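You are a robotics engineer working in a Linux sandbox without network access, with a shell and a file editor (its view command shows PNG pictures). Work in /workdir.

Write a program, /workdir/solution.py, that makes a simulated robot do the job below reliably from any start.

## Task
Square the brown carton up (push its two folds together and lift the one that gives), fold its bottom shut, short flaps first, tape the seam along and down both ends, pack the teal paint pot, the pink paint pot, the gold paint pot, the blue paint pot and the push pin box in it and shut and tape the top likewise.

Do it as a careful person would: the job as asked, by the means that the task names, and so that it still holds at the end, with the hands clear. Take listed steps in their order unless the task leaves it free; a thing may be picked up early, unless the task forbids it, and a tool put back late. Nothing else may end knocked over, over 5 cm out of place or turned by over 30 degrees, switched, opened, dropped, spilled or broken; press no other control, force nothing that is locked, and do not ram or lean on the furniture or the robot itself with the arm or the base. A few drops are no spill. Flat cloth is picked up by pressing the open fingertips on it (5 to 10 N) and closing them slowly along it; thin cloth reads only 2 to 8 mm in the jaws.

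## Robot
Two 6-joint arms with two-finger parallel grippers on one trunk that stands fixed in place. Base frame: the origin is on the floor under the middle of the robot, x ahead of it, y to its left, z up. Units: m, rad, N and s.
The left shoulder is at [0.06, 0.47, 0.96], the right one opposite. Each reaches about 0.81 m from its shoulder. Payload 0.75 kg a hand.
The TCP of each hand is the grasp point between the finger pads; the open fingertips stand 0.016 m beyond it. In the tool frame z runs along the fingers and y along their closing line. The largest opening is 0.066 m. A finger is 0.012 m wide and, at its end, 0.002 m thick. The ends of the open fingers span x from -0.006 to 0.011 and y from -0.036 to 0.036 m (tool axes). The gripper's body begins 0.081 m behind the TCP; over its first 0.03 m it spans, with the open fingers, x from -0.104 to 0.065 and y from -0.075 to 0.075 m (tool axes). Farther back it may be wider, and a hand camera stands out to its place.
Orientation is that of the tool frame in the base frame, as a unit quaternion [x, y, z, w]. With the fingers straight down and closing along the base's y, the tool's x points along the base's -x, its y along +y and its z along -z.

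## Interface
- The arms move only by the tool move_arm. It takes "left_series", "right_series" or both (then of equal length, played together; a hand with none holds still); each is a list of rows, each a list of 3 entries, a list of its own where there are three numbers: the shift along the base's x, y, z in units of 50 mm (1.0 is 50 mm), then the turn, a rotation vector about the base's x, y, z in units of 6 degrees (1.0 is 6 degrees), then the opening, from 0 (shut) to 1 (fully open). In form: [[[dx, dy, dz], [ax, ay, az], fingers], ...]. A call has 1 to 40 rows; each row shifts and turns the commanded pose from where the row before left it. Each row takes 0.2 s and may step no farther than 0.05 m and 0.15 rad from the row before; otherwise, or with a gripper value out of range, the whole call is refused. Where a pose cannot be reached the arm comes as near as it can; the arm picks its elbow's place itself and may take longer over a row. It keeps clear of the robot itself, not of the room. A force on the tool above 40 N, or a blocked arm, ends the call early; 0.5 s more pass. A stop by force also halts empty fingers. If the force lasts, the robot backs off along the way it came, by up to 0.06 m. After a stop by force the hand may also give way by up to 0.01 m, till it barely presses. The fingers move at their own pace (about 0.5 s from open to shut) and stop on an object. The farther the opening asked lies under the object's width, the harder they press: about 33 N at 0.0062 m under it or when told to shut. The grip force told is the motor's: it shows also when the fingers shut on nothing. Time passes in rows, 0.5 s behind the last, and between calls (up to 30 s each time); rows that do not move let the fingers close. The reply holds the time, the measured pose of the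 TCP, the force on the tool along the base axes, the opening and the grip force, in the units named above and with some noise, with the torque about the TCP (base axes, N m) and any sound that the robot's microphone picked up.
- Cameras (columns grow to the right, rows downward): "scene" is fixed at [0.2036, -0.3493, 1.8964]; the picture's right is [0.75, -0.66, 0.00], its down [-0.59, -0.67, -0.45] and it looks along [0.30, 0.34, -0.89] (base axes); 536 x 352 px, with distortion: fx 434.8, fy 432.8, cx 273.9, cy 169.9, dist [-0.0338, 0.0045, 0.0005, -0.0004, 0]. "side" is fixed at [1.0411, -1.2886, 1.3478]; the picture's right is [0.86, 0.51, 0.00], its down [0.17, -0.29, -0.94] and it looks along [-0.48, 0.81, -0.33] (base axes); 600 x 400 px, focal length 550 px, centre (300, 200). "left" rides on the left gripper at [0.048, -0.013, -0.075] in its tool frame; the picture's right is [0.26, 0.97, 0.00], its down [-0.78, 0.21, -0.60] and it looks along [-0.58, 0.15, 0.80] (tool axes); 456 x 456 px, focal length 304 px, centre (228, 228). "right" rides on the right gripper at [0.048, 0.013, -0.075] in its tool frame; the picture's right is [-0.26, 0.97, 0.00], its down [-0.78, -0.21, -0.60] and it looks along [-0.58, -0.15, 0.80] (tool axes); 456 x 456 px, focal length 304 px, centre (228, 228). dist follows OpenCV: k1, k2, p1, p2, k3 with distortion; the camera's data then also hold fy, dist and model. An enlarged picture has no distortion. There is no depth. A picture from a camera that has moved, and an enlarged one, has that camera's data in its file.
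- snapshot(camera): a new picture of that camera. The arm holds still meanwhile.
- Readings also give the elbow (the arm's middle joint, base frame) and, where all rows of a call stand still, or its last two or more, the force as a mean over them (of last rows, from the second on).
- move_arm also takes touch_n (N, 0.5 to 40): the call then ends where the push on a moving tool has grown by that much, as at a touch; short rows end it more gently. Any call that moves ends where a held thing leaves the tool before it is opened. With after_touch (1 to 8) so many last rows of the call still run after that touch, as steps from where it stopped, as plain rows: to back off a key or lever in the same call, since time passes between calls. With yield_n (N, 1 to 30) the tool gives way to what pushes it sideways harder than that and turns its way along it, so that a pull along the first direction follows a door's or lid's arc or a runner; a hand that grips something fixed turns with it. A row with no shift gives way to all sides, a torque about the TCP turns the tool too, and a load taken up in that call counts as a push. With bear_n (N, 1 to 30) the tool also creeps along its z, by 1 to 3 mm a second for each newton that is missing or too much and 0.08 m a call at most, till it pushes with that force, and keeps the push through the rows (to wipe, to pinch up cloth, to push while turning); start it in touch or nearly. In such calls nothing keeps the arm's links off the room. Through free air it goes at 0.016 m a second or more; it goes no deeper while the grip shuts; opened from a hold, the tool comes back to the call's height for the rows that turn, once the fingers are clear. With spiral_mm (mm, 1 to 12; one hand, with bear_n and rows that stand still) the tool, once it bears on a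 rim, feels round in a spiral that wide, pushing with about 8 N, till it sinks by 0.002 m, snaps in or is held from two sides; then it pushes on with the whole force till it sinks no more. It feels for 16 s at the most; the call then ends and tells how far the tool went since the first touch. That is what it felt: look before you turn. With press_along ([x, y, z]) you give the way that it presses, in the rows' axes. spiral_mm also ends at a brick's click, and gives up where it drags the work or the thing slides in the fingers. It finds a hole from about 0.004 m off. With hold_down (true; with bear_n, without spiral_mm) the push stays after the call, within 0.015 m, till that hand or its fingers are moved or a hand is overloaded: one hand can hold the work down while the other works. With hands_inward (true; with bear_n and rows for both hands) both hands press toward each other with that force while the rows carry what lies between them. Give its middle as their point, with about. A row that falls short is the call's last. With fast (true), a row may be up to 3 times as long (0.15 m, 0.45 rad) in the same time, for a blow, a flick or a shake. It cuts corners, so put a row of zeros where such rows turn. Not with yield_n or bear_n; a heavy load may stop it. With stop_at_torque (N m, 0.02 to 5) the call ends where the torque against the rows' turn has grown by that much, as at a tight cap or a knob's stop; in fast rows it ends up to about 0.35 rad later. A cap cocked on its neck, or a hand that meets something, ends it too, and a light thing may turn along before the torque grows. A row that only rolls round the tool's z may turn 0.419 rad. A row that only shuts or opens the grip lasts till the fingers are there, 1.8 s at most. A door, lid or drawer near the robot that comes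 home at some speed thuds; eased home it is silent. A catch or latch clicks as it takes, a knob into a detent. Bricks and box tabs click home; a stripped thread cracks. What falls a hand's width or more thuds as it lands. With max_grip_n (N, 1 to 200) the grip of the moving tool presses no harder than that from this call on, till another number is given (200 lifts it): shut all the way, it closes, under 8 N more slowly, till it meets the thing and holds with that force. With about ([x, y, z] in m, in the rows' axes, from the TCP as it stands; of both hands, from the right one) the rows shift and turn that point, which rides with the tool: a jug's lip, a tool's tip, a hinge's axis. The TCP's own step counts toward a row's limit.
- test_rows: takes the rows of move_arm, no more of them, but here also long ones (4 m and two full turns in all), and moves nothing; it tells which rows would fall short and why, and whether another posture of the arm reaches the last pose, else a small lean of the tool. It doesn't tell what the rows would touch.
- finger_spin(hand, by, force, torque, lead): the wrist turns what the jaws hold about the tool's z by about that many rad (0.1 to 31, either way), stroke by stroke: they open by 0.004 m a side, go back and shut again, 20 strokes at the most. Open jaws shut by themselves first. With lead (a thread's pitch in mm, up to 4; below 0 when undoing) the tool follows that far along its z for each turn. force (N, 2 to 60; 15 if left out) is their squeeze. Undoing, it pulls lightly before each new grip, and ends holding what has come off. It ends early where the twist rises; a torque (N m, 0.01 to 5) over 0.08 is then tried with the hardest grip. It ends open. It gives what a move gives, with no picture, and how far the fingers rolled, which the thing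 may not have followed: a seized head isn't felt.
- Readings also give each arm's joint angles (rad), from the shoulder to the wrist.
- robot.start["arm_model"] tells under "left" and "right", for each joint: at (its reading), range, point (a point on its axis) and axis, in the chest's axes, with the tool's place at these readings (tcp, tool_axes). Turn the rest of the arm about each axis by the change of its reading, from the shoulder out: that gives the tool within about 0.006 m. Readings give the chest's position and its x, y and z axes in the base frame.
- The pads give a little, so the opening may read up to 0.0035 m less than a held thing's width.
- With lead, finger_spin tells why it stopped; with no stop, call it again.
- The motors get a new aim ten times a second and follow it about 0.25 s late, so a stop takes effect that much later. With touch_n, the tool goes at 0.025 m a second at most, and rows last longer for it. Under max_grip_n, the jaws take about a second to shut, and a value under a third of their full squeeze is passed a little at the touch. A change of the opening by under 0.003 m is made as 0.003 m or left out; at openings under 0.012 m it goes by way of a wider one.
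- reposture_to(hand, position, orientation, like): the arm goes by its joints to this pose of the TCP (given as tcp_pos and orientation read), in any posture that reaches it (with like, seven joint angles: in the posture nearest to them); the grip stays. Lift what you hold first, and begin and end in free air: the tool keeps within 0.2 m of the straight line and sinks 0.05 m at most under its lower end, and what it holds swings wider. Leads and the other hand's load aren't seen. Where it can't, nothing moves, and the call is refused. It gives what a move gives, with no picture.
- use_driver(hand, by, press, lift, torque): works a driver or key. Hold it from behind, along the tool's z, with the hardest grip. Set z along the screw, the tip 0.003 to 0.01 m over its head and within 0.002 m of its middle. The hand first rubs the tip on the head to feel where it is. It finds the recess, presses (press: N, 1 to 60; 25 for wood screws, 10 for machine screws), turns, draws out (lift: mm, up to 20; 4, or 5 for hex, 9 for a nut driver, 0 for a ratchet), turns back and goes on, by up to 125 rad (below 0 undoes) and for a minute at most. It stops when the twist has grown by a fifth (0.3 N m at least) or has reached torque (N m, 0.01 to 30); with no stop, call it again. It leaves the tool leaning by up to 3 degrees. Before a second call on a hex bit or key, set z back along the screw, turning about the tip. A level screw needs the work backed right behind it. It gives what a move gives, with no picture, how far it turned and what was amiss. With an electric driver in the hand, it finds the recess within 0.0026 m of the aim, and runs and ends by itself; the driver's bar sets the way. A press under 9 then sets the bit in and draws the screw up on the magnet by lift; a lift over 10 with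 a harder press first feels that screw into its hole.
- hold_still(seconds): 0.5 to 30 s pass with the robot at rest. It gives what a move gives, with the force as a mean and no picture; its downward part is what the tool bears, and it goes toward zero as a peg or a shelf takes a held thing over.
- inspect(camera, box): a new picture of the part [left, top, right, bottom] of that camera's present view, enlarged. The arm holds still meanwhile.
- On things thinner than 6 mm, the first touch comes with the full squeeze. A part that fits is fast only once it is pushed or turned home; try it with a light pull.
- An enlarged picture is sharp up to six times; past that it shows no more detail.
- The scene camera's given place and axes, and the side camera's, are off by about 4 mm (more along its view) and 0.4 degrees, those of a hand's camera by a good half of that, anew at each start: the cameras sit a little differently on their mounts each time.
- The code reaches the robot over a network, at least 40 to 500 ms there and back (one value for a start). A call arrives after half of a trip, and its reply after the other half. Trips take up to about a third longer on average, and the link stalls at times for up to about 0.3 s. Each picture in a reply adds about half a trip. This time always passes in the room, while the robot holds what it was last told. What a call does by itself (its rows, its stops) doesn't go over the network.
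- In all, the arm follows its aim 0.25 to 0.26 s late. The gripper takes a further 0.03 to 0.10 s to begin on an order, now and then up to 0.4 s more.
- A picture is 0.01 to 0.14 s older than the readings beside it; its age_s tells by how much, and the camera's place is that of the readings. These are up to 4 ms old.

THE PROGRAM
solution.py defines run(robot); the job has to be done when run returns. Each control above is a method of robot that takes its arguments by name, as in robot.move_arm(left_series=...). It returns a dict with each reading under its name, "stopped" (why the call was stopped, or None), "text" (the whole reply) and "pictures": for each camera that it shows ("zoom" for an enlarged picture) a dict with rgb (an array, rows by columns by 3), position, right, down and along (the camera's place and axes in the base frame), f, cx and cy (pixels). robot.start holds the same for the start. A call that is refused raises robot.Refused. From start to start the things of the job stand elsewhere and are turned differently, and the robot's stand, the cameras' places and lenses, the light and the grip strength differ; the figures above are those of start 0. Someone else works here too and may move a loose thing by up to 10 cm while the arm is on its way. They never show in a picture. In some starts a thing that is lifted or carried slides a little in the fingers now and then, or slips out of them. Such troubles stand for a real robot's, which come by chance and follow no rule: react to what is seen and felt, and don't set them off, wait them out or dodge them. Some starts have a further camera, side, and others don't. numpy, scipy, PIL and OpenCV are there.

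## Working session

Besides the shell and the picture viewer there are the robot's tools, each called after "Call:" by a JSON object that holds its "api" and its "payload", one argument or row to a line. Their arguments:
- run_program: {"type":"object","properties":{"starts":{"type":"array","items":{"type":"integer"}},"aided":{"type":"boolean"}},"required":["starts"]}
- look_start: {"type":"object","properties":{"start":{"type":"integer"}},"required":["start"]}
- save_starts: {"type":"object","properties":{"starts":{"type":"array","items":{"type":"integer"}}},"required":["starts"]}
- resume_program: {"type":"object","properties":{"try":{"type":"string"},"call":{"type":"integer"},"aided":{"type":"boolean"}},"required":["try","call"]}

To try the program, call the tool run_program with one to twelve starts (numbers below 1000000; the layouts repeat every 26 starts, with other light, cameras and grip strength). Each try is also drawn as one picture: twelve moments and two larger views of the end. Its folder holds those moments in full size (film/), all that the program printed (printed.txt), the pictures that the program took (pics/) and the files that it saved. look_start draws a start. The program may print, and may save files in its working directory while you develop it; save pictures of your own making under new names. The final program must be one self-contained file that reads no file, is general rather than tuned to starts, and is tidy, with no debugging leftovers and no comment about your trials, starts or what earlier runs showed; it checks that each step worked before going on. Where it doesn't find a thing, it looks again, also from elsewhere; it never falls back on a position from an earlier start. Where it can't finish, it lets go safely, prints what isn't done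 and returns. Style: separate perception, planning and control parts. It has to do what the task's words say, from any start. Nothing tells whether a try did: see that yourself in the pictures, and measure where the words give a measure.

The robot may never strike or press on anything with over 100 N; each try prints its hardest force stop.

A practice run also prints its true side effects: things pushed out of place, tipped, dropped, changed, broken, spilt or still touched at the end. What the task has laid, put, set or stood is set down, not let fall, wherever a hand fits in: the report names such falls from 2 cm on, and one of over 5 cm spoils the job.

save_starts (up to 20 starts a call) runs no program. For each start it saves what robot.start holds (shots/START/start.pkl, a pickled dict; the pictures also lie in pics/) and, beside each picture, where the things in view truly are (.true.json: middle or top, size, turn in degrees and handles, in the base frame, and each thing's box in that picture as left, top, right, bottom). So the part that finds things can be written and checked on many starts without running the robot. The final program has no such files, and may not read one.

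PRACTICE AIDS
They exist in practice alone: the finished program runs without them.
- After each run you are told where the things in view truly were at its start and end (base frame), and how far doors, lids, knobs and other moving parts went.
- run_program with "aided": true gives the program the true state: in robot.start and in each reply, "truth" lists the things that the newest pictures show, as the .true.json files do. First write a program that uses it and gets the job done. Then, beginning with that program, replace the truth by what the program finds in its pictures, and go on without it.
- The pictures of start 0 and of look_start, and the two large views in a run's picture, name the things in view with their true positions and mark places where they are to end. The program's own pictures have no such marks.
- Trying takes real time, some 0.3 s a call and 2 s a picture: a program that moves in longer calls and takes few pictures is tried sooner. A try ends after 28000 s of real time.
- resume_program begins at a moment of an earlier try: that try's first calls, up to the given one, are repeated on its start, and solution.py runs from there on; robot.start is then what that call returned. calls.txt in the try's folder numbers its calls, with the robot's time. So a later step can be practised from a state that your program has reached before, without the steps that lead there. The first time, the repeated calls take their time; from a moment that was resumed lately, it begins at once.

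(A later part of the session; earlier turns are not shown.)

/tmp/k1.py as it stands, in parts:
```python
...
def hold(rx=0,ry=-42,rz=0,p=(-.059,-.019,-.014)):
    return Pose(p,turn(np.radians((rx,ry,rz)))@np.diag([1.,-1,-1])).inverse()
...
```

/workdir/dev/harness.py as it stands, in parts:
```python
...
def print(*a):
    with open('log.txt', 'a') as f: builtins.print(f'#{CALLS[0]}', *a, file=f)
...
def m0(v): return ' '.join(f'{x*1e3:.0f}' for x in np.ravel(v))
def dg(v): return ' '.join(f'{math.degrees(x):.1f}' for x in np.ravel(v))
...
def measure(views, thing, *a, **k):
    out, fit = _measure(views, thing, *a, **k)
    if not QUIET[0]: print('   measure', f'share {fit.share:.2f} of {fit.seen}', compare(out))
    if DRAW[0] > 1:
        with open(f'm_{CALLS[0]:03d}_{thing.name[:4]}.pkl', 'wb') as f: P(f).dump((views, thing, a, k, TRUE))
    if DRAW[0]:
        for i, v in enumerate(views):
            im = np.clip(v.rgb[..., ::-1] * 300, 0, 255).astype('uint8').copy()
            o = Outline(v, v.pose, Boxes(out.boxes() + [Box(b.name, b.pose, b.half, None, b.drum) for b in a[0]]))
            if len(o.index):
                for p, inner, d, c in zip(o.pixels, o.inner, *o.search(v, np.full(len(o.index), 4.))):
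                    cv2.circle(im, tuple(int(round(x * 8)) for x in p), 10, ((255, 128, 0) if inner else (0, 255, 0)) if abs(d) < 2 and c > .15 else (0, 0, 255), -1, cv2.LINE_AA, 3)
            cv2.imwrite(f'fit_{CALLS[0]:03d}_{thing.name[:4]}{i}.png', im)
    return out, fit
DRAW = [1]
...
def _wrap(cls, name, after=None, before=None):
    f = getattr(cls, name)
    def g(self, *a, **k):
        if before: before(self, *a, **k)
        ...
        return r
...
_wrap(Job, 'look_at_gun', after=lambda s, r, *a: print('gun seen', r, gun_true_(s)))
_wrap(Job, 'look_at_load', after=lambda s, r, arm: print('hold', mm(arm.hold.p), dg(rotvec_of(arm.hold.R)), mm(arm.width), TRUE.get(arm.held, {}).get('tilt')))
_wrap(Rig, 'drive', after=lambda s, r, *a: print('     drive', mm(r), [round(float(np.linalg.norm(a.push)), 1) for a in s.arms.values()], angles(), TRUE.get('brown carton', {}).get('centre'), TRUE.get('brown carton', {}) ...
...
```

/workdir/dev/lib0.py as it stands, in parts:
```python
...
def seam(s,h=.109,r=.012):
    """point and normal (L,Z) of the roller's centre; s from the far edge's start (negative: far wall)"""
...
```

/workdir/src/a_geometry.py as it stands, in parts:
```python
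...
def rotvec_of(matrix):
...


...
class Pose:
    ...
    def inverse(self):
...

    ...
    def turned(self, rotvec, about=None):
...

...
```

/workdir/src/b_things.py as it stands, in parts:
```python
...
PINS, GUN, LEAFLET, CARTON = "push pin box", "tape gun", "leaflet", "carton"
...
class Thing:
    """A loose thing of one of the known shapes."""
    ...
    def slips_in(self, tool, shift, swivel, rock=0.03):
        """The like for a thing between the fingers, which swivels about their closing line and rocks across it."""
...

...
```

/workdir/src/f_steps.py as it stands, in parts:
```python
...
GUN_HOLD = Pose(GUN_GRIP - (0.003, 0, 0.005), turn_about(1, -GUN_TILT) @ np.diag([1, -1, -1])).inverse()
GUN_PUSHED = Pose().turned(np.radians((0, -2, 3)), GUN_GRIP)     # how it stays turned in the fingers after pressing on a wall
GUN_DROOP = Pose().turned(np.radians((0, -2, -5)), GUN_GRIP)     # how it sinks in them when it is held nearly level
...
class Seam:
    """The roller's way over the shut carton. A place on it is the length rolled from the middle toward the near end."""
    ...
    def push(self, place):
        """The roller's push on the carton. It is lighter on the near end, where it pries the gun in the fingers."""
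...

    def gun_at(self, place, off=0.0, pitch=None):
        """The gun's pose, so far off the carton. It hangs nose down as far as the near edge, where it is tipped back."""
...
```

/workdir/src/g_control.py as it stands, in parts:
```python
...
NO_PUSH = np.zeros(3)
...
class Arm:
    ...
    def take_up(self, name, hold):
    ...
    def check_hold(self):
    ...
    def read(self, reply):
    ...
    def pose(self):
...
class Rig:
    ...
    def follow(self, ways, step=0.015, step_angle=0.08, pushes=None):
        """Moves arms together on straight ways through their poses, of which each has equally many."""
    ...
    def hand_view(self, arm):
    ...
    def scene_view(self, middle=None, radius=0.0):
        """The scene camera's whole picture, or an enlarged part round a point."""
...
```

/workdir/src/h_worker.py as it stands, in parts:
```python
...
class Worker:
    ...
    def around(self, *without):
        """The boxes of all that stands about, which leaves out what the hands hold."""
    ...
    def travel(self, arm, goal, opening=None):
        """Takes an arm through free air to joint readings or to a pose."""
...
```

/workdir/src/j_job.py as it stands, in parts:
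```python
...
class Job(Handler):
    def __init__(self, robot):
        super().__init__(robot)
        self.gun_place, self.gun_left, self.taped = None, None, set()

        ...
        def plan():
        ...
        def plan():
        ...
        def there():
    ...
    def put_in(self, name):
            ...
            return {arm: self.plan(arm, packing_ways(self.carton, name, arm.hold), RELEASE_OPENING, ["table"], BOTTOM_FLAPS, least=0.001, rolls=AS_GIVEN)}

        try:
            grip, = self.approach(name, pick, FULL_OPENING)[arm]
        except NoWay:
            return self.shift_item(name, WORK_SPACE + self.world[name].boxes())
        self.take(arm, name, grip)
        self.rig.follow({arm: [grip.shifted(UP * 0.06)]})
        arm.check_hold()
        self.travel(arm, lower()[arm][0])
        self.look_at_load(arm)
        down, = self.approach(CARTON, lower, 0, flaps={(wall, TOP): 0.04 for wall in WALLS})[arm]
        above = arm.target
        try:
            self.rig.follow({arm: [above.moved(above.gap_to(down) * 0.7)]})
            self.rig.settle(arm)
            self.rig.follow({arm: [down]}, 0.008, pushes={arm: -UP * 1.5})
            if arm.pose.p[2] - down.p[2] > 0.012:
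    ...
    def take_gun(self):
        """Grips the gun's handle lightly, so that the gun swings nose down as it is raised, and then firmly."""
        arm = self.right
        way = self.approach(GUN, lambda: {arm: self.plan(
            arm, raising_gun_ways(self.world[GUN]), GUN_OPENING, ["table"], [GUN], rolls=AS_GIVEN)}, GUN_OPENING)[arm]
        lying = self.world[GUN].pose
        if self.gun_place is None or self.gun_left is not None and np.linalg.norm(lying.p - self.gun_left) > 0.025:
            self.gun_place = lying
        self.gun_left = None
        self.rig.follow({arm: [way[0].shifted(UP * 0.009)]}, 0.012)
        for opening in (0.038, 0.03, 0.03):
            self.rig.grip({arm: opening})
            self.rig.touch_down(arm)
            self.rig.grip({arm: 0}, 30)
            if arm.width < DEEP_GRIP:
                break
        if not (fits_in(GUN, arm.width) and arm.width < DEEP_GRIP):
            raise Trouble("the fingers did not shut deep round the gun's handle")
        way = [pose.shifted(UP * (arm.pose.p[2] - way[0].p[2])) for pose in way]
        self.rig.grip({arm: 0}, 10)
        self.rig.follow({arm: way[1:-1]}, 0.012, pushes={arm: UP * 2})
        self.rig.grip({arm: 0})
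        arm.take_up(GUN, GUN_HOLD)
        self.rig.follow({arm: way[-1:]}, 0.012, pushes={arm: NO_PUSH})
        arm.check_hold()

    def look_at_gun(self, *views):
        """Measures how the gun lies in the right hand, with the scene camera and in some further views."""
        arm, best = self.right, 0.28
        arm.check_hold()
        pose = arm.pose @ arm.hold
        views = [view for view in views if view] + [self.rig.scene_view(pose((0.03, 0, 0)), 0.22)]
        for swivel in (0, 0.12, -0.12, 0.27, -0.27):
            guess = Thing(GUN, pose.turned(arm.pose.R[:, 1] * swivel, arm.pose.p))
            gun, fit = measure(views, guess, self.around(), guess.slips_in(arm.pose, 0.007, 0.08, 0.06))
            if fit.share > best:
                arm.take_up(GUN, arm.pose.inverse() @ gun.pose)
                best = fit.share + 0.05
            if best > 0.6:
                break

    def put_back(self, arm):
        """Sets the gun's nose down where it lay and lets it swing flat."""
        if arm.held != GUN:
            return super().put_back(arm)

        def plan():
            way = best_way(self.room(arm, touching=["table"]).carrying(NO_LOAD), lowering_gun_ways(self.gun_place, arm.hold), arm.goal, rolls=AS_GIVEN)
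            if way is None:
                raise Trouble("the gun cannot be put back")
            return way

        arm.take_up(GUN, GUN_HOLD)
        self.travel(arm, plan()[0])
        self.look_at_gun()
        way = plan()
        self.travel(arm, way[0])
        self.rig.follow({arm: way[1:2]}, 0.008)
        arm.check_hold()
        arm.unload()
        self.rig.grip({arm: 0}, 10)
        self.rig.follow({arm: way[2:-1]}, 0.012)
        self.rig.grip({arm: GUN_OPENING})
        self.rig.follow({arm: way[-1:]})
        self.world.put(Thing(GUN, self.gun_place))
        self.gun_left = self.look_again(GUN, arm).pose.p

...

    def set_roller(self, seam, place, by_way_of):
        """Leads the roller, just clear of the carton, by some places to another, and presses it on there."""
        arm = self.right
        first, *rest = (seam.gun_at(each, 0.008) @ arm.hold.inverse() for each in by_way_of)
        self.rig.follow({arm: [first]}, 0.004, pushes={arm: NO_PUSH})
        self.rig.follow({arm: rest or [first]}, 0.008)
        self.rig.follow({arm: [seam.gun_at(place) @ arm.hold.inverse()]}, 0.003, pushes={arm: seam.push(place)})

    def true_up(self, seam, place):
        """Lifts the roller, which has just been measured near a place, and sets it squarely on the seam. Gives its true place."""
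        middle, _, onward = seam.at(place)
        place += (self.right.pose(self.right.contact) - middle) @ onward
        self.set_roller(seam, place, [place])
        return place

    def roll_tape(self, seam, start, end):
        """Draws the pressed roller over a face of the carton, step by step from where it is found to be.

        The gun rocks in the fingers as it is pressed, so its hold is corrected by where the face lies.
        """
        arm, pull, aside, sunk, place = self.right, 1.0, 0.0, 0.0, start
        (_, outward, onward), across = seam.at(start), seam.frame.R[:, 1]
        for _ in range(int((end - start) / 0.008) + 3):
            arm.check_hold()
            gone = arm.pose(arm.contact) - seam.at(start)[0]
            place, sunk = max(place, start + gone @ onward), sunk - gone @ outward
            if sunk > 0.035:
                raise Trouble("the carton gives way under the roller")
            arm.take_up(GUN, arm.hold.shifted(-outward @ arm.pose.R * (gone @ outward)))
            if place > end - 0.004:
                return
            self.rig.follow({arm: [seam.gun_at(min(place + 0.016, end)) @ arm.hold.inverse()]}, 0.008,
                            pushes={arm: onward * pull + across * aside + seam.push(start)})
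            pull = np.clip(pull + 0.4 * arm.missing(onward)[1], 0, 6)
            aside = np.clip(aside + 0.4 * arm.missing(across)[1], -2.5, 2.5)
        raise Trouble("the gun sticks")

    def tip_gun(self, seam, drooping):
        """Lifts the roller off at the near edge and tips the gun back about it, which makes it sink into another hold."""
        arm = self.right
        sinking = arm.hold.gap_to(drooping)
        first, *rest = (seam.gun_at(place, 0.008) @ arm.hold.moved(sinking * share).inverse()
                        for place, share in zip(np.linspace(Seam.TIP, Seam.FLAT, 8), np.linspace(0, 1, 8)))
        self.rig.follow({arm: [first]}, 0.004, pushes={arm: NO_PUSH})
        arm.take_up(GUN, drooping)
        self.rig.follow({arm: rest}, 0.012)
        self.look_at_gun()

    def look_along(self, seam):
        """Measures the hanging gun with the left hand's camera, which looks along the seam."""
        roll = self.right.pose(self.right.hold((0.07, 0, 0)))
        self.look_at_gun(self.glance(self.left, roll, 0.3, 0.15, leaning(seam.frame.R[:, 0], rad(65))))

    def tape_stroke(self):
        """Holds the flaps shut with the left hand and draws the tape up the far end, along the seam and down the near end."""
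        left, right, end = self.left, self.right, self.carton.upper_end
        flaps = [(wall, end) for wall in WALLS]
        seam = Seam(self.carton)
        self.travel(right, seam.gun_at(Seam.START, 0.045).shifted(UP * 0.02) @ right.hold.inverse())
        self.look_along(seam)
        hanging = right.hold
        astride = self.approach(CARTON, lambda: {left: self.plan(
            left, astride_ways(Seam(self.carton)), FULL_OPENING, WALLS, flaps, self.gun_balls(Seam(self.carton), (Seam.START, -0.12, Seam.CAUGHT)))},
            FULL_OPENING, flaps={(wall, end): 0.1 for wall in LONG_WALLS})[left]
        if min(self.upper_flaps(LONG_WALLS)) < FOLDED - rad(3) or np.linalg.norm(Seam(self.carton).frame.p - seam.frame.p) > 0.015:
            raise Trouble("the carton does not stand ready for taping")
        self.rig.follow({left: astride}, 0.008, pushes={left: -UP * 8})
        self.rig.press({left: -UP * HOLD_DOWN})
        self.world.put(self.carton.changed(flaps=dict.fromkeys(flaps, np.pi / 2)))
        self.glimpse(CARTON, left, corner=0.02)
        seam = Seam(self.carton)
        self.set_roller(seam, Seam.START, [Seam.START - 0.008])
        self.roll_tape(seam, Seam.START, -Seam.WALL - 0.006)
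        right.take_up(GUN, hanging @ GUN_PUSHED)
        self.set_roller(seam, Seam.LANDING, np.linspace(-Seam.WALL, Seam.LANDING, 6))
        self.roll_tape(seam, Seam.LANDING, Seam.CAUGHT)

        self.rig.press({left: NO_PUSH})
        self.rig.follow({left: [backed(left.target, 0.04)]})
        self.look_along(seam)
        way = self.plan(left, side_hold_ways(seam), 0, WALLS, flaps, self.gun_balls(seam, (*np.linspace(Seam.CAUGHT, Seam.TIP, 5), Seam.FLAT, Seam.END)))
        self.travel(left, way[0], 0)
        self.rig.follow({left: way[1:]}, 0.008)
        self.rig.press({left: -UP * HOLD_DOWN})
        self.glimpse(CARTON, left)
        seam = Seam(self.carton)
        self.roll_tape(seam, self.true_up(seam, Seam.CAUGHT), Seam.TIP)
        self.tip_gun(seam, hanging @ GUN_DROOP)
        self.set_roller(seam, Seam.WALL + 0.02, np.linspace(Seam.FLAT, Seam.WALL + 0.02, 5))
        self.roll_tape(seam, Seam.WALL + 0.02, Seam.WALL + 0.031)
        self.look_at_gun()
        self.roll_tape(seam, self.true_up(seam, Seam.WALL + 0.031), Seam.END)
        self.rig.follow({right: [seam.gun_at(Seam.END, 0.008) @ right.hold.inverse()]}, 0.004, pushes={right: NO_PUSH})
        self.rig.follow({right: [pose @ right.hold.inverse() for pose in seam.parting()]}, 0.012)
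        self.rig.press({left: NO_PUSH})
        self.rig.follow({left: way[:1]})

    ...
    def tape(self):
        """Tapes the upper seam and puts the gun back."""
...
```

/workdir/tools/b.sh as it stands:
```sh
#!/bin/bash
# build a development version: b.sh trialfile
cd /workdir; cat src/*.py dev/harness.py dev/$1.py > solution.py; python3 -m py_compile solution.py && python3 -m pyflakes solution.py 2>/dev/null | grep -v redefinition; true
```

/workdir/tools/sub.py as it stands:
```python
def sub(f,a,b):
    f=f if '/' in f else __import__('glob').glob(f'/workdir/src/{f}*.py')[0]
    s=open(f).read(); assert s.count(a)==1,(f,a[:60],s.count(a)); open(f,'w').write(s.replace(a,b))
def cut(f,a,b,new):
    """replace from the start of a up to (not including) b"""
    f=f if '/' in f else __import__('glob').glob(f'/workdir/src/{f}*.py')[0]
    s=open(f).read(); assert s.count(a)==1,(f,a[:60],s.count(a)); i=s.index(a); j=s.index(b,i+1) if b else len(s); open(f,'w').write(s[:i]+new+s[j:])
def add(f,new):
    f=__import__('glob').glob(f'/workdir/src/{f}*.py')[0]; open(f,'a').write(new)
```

```bash
cd /workdir && PYTHONPATH=tools python3 - <<'E'
from sub import *
cut('f','GUN_PUSHED =','HOLD_DOWN','')
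sub('j','self.gun_place, self.gun_left, self.taped = None, None, set()','self.gun_place, self.gun_left, self.gun_seen, self.taped = None, None, None, set()')
sub('j','''        self.rig.follow({arm: way[-1:]}, 0.012, pushes={arm: NO_PUSH})
        arm.check_hold()
''','''        self.rig.follow({arm: way[-1:]}, 0.012, pushes={arm: NO_PUSH})
        self.gun_seen = GUN_HOLD
        self.track_gun(0.004)
''')
cut('j','    def look_at_gun','    def put_back','''    def track_gun(self, sliding=0.0007):
        """Follows how the gun rocks and swivels in the right hand's fingers, with that hand's own camera."""
        arm = self.right
        arm.check_hold()
        view, last = self.rig.hand_view(arm), arm.pose @ self.gun_seen
        guesses = [Thing(GUN, last.turned(arm.pose.R[:, 1] * swivel, arm.pose.p)) for swivel in (0, 0.13, -0.13, 0.26, -0.26)]
        fits = [measure([view], guess, [], guess.slips_in(arm.pose, sliding, 0.06, 0.07)) for guess in guesses]
        gun, fit = max(fits, key=lambda fitted: fitted[1].matched + 5 * (fitted is fits[0]))
        if fit.matched > 15:
            seen = arm.pose.inverse() @ gun.pose
            arm.take_up(GUN, seen @ self.gun_seen.inverse() @ arm.hold)
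            self.gun_seen = seen

    def look_at_gun(self, *views):
        """Measures the held gun from outside, with the scene camera and in some further views, which allows for the arm's errors."""
        arm = self.right
        self.track_gun()
        gun = Thing(GUN, arm.pose @ arm.hold)
        views = [view for view in views if view] + [self.rig.scene_view(gun.pose((0.03, 0, 0)), 0.22)]
        gun, fit = measure(views, gun, self.around(), gun.slips_in(arm.pose, 0.006, 0.03, 0.025))
        if fit.share > 0.4:
            arm.take_up(GUN, arm.pose.inverse() @ gun.pose)

''')
sub('j','''        arm.take_up(GUN, GUN_HOLD)
        self.travel(arm, plan()[0])
''','''        self.track_gun()
        arm.take_up(GUN, self.gun_seen)
        self.travel(arm, plan()[0])
''')
cut('j','    def set_roller','    def true_up','''    def hover(self, seam, places):
        """Lifts the roller and leads it by some places, just clear of the carton, while the gun springs back or sinks."""
        arm = self.right
        for place in (places[0], *places):
            self.rig.follow({arm: [seam.gun_at(place, 0.008) @ arm.hold.inverse()]}, 0.006, pushes={arm: NO_PUSH})
            self.track_gun()

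    def set_roller(self, seam, place, by_way_of):
        """Leads the roller by some places to another, and presses it on there."""
        self.hover(seam, by_way_of)
        self.rig.follow({self.right: [seam.gun_at(place) @ self.right.hold.inverse()]}, 0.003, pushes={self.right: seam.push(place)})

''')
sub('j','''        The gun rocks in the fingers as it is pressed, so its hold is corrected by where the face lies.
''','''        What the camera misses of the gun's hold is corrected by where the face lies.
''')
sub('j','''            arm.check_hold()
            gone =''','''            self.track_gun()
            gone =''')
cut('j','    def tip_gun','    def look_along','')
sub('j','        hanging = right.hold\n','')
sub('j','        right.take_up(GUN, hanging @ GUN_PUSHED)\n','')
sub('j','''        self.tip_gun(seam, hanging @ GUN_DROOP)
''','''        self.hover(seam, np.linspace(Seam.TIP, Seam.FLAT, 5))
        self.look_at_gun()
''')
E
python3 - <<'E'
s=open('/workdir/dev/harness.py').read()
s=s.replace("_wrap(Job, 'look_at_load'","""def _tr(s, r, *a):
    if TRACK[0]: print('   track', dg(rotvec_of(s.gun_seen.inverse().R @ np.diag([1., -1, -1]))), m0(s.gun_seen.inverse().p), FITS[-5:])
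TRACK = [0]; FITS = []
_wrap(Job, 'track_gun', after=_tr)
_wrap(Job, 'look_at_load'""")
s=s.replace("    if not QUIET[0]: print('   measure'","    FITS.append(fit.matched)\n    if not QUIET[0] and sys._getframe(1).f_code.co_name != 'track_gun' and sys._getframe(2).f_code.co_name != 'track_gun': print('   measure'")
open('/workdir/dev/harness.py','w').write(s)
E
cat > dev/t.py <<'E'
RESUME=[('131_start33','bottom'),('131_start30','bottom')]
def trial(job):
    DRAW[0]=0; QUIET[0]=1; TRACK[0]=1
    job.gun_seen=None
    job.tape()
E
tools/b.sh t; grep -n "def tape_stroke" -A48 src/j_job.py | tail -34
```

```text
501-        self.glimpse(CARTON, left, corner=0.02)
502-        seam = Seam(self.carton)
503-        self.set_roller(seam, Seam.START, [Seam.START - 0.008])
504-        self.roll_tape(seam, Seam.START, -Seam.WALL - 0.006)
505-        self.set_roller(seam, Seam.LANDING, np.linspace(-Seam.WALL, Seam.LANDING, 6))
506-        self.roll_tape(seam, Seam.LANDING, Seam.CAUGHT)
507-
508-        self.rig.press({left: NO_PUSH})
509-        self.rig.follow({left: [backed(left.target, 0.04)]})
510-        self.look_along(seam)
511-        way = self.plan(left, side_hold_ways(seam), 0, WALLS, flaps, self.gun_balls(seam, (*np.linspace(Seam.CAUGHT, Seam.TIP, 5), Seam.FLAT, Seam.END)))
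512-        self.travel(left, way[0], 0)
513-        self.rig.follow({left: way[1:]}, 0.008)
514-        self.rig.press({left: -UP * HOLD_DOWN})
515-        self.glimpse(CARTON, left)
516-        seam = Seam(self.carton)
517-        self.roll_tape(seam, self.true_up(seam, Seam.CAUGHT), Seam.TIP)
518-        self.hover(seam, np.linspace(Seam.TIP, Seam.FLAT, 5))
519-        self.look_at_gun()
520-        self.set_roller(seam, Seam.WALL + 0.02, np.linspace(Seam.FLAT, Seam.WALL + 0.02, 5))
521-        self.roll_tape(seam, Seam.WALL + 0.02, Seam.WALL + 0.031)
522-        self.look_at_gun()
523-        self.roll_tape(seam, self.true_up(seam, Seam.WALL + 0.031), Seam.END)
524-        self.rig.follow({right: [seam.gun_at(Seam.END, 0.008) @ right.hold.inverse()]}, 0.004, pushes={right: NO_PUSH})
525-        self.rig.follow({right: [pose @ right.hold.inverse() for pose in seam.parting()]}, 0.012)
526-        self.rig.press({left: NO_PUSH})
527-        self.rig.follow({left: way[:1]})
528-
529-    def tape_holds(self, arm):
530-        """Looks with a hand's camera at whether the tape lies along its half of the seam and down that end."""
531-        frame, side = Seam(self.carton).frame, -1 if arm is self.left else 1
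532-        points = frame([(side * x, 0, 0) for x in np.arange(0, 0.1, 0.01)] + [(side * Seam.FLAT, 0, -z) for z in np.arange(0.015, 0.036, 0.004)])
533-        shown = tape_shown(self.rig.scene_view(frame.p, 0.2), points, frame.R[:, 1]) & (frame.p[2] - points[:, 2] < 0.005)
534-        for seed in range(3):
```

Call:
{"api": "resume_program", "payload": {
  "try": "131_start33",
  "call": 291,
  "aided": true
}}

```text
start 33: the program ran to its end; ended at 752 s after 171 calls; force stops 0; side effects: none; picture: runs/136_start33/film.png
truly, at the start (base frame, m): brown carton middle [0.363, 0.058, 0.742], turned -65.0 degrees; teal paint pot middle [0.653, 0.152, 0.76], turned -71.0 degrees; brown carton inside top [0.325, 0.04, 0.818], turned -65.0 degrees; pink paint pot middle [0.523, 0.237, 0.76], turned -78.0 degrees; gold paint pot middle [0.421, -0.302, 0.76], turned -77.0 degrees; blue paint pot middle [0.449, -0.403, 0.76], turned -111.0 degrees; push pin box middle [0.353, 0.25, 0.757], turned -105.0 degrees; brown carton back bottom flap middle [0.349, -0.114, 0.751], turned to 0.0 degrees (shut 90.0, open 0.0); brown carton back wall middle [0.427, -0.078, 0.751], turned to 178.0 degrees (shut 90.0, open 0.0); brown carton right bottom flap middle [0.365, -0.14, 0.744], turned to -0.0 degrees (shut 90.0, open 0.0); brown carton right wall middle [0.44, -0.105, 0.744], turned to 2.0 degrees (shut 90.0, open 0.0); brown carton back top flap middle [0.505, -0.041, 0.751], turned to 0.0 degrees (shut 90.0, open 0.0); brown carton right top flap middle [0.514, -0.07, 0.744], turned to -0.0 degrees (shut 90.0, open 0.0); brown carton left wall middle [0.35, 0.085, 0.748], turned to 2.0 degrees (shut 90.0, open 0.0); brown carton left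 bottom flap middle [0.275, 0.05, 0.748], turned to 0.0 degrees (shut 90.0, open 0.0); brown carton left top flap middle [0.425, 0.12, 0.748], turned to 0.0 degrees (shut 90.0, open 0.0)
truly, at the end (base frame, m): brown carton middle [0.39, -0.117, 0.864], turned -28.0 degrees; teal paint pot middle [0.653, 0.152, 0.76], turned -71.0 degrees; brown carton inside top [0.427, -0.05, 0.906], turned -28.0 degrees; pink paint pot middle [0.584, 0.334, 0.76], turned -78.0 degrees; gold paint pot middle [0.36, -0.369, 0.76], turned -77.0 degrees; blue paint pot middle [0.449, -0.403, 0.76], turned -111.0 degrees; push pin box middle [0.33, 0.359, 0.757], turned -105.0 degrees; red tape gun middle [0.438, -0.522, 0.769], turned 5.0 degrees
truly, parts that move: brown carton back bottom flap turns from 90 (shut) to 0 (open) degrees: 0 at the start, 0 to 90.3 on the way, 90.3 at the end; brown carton back wall turns from 90 (shut) to 0 (open) degrees: 178 at the start, 91.4 to 178 on the way, 91.5 at the end; brown carton right bottom flap turns from 90 (shut) to 0 (open) degrees: -0 at the start, -0 to 90 on the way, 90 at the end; brown carton right wall turns from 90 (shut) to 0 (open) degrees: 2 at the start, 2 to 88.6 on the way, 88.5 at the end; brown carton back top flap turns from 90 (shut) to 0 (open) degrees: 0 at the start, 0 to 1 on the way, 0.9 at the end; brown carton right top flap turns from 90 (shut) to 0 (open) degrees: -0 at the start, -0 to 0.1 on the way, 0.1 at the end; brown carton left wall turns from 90 (shut) to 0 (open) degrees: 2 at the start, 2 to 88.6 on the way, 88.5 at the end; brown carton left bottom flap turns from 90 (shut) to 0 (open) degrees: 0 at the start, 0 to 90 on the way, 90 at the end
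```

Call:
{"api": "resume_program", "payload": {
  "try": "131_start30",
  "call": 257,
  "aided": true
}}

```text
start 30: the program ran to its end; ended at 759 s after 170 calls; force stops 0; side effects: none; picture: runs/137_start30/film.png
truly, at the start (base frame, m): brown carton middle [0.463, 0.092, 0.742], turned -93.0 degrees; teal paint pot middle [0.59, 0.215, 0.76], turned -79.0 degrees; brown carton inside top [0.421, 0.095, 0.818], turned -93.0 degrees; pink paint pot middle [0.61, 0.322, 0.76], turned -102.0 degrees; gold paint pot middle [0.499, -0.312, 0.76], turned -84.0 degrees; blue paint pot middle [0.743, -0.344, 0.76], turned -105.0 degrees; push pin box middle [0.463, 0.29, 0.757], turned -90.0 degrees; brown carton back bottom flap middle [0.369, -0.053, 0.751], turned to 0.0 degrees (shut 90.0, open 0.0); brown carton back wall middle [0.455, -0.057, 0.751], turned to 178.0 degrees (shut 90.0, open 0.0); brown carton back top flap middle [0.542, -0.062, 0.751], turned to 0.0 degrees (shut 90.0, open 0.0); brown carton left bottom flap middle [0.382, 0.127, 0.748], turned to 0.0 degrees (shut 90.0, open 0.0); brown carton front bottom flap middle [0.377, 0.097, 0.742], turned to 0.0 degrees (shut 90.0, open 0.0); brown carton left wall middle [0.464, 0.123, 0.748], turned to 2.0 degrees (shut 90.0, open 0.0); brown carton front top flap middle [0.549, 0.088, 0.742], turned to 0.0 degrees (shut 90.0, open 0.0); brown carton left top flap middle [0.547, 0.118, 0.748], turned to 0.0 degrees (shut 90.0, open 0.0)
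truly, at the end (base frame, m): brown carton middle [0.393, -0.125, 0.864], turned -28.0 degrees; teal paint pot middle [0.333, 0.354, 0.76], turned -80.0 degrees; brown carton inside top [0.429, -0.057, 0.906], turned -28.0 degrees; pink paint pot middle [0.61, 0.322, 0.76], turned -102.0 degrees; gold paint pot middle [0.499, -0.312, 0.76], turned -84.0 degrees; blue paint pot middle [0.743, -0.344, 0.76], turned -105.0 degrees; push pin box middle [0.457, 0.403, 0.757], turned -55.0 degrees; red tape gun middle [0.506, -0.474, 0.769], turned 12.0 degrees
truly, parts that move: brown carton back bottom flap turns from 90 (shut) to 0 (open) degrees: 0 at the start, 0 to 90.3 on the way, 90.3 at the end; brown carton back wall turns from 90 (shut) to 0 (open) degrees: 178 at the start, 92.5 to 178 on the way, 92.5 at the end; brown carton back top flap turns from 90 (shut) to 0 (open) degrees: 0 at the start, 0 to 0.8 on the way, 0.2 at the end; brown carton left bottom flap turns from 90 (shut) to 0 (open) degrees: 0 at the start, 0 to 90 on the way, 90 at the end; brown carton front bottom flap turns from 90 (shut) to 0 (open) degrees: 0 at the start, 0 to 90.3 on the way, 90.2 at the end; brown carton left wall turns from 90 (shut) to 0 (open) degrees: 2 at the start, 2 to 87.5 on the way, 87.5 at the end; brown carton front top flap turns from 90 (shut) to 0 (open) degrees: 0 at the start, 0 to 2.2 on the way, 1.8 at the end; brown carton left top flap turns from 90 (shut) to 0 (open) degrees: 0 at the start, -1.1 to 0 on the way, -1 at the end
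```

```bash
cd /workdir; ls; wc -l src/*.py; cat tools/b.sh; cat dev/t.py; cat tools/w.sh; cat tools/s.sh
```

```text
__pycache__
dev
old
pics
runs
shots
solution.py
src
start0
tools
view
   268 src/a_geometry.py
   155 src/b_things.py
   187 src/c_vision.py
   119 src/d_finding.py
   219 src/e_planning.py
   343 src/f_steps.py
   252 src/g_control.py
   248 src/h_worker.py
   127 src/i_items.py
   566 src/j_job.py
    15 src/k_run.py
  2499 total
#!/bin/bash
# build a development version: b.sh trialfile
cd /workdir; cat src/*.py dev/harness.py dev/$1.py > solution.py; python3 -m py_compile solution.py && python3 -m pyflakes solution.py 2>/dev/null | grep -v redefinition; true
RESUME=[('131_start33','bottom'),('131_start30','bottom')]
def trial(job):
    DRAW[0]=0; QUIET[0]=1; TRACK[0]=1
    job.gun_seen=None
    job.tape()
#!/bin/bash
# w.sh run from to [width] [pattern to drop]
awk -v a=$2 -v b=$3 '{n=substr($1,2)+0} n>=a && n<=b' /workdir/runs/$1*/log.txt | grep -v -E "${5:-measure}" | sed 's/ *heard: rip.*/ rip/; s/ | TRUE.*//' | awk '{if ($2=="rip") printf "r "; else print}' | cut -c1-${4:-130}
#!/bin/bash
# s.sh N : summary of the newest N runs
cd /workdir; for d in $(ls -d runs/* | tail -${1:-1}); do echo "=== $d: $(grep -h -E 'done:' $d/log.txt | tail -1 | cut -c1-60) $(grep -h 'end, cpu' $d/log.txt | cut -c1-22)"; grep -h -E "trouble|FAILED|Error|^Trouble|force|thud|tape_holds.*False|> search" $d/log.txt | cut -c1-${2:-170} | head -${3:-12}; done
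```

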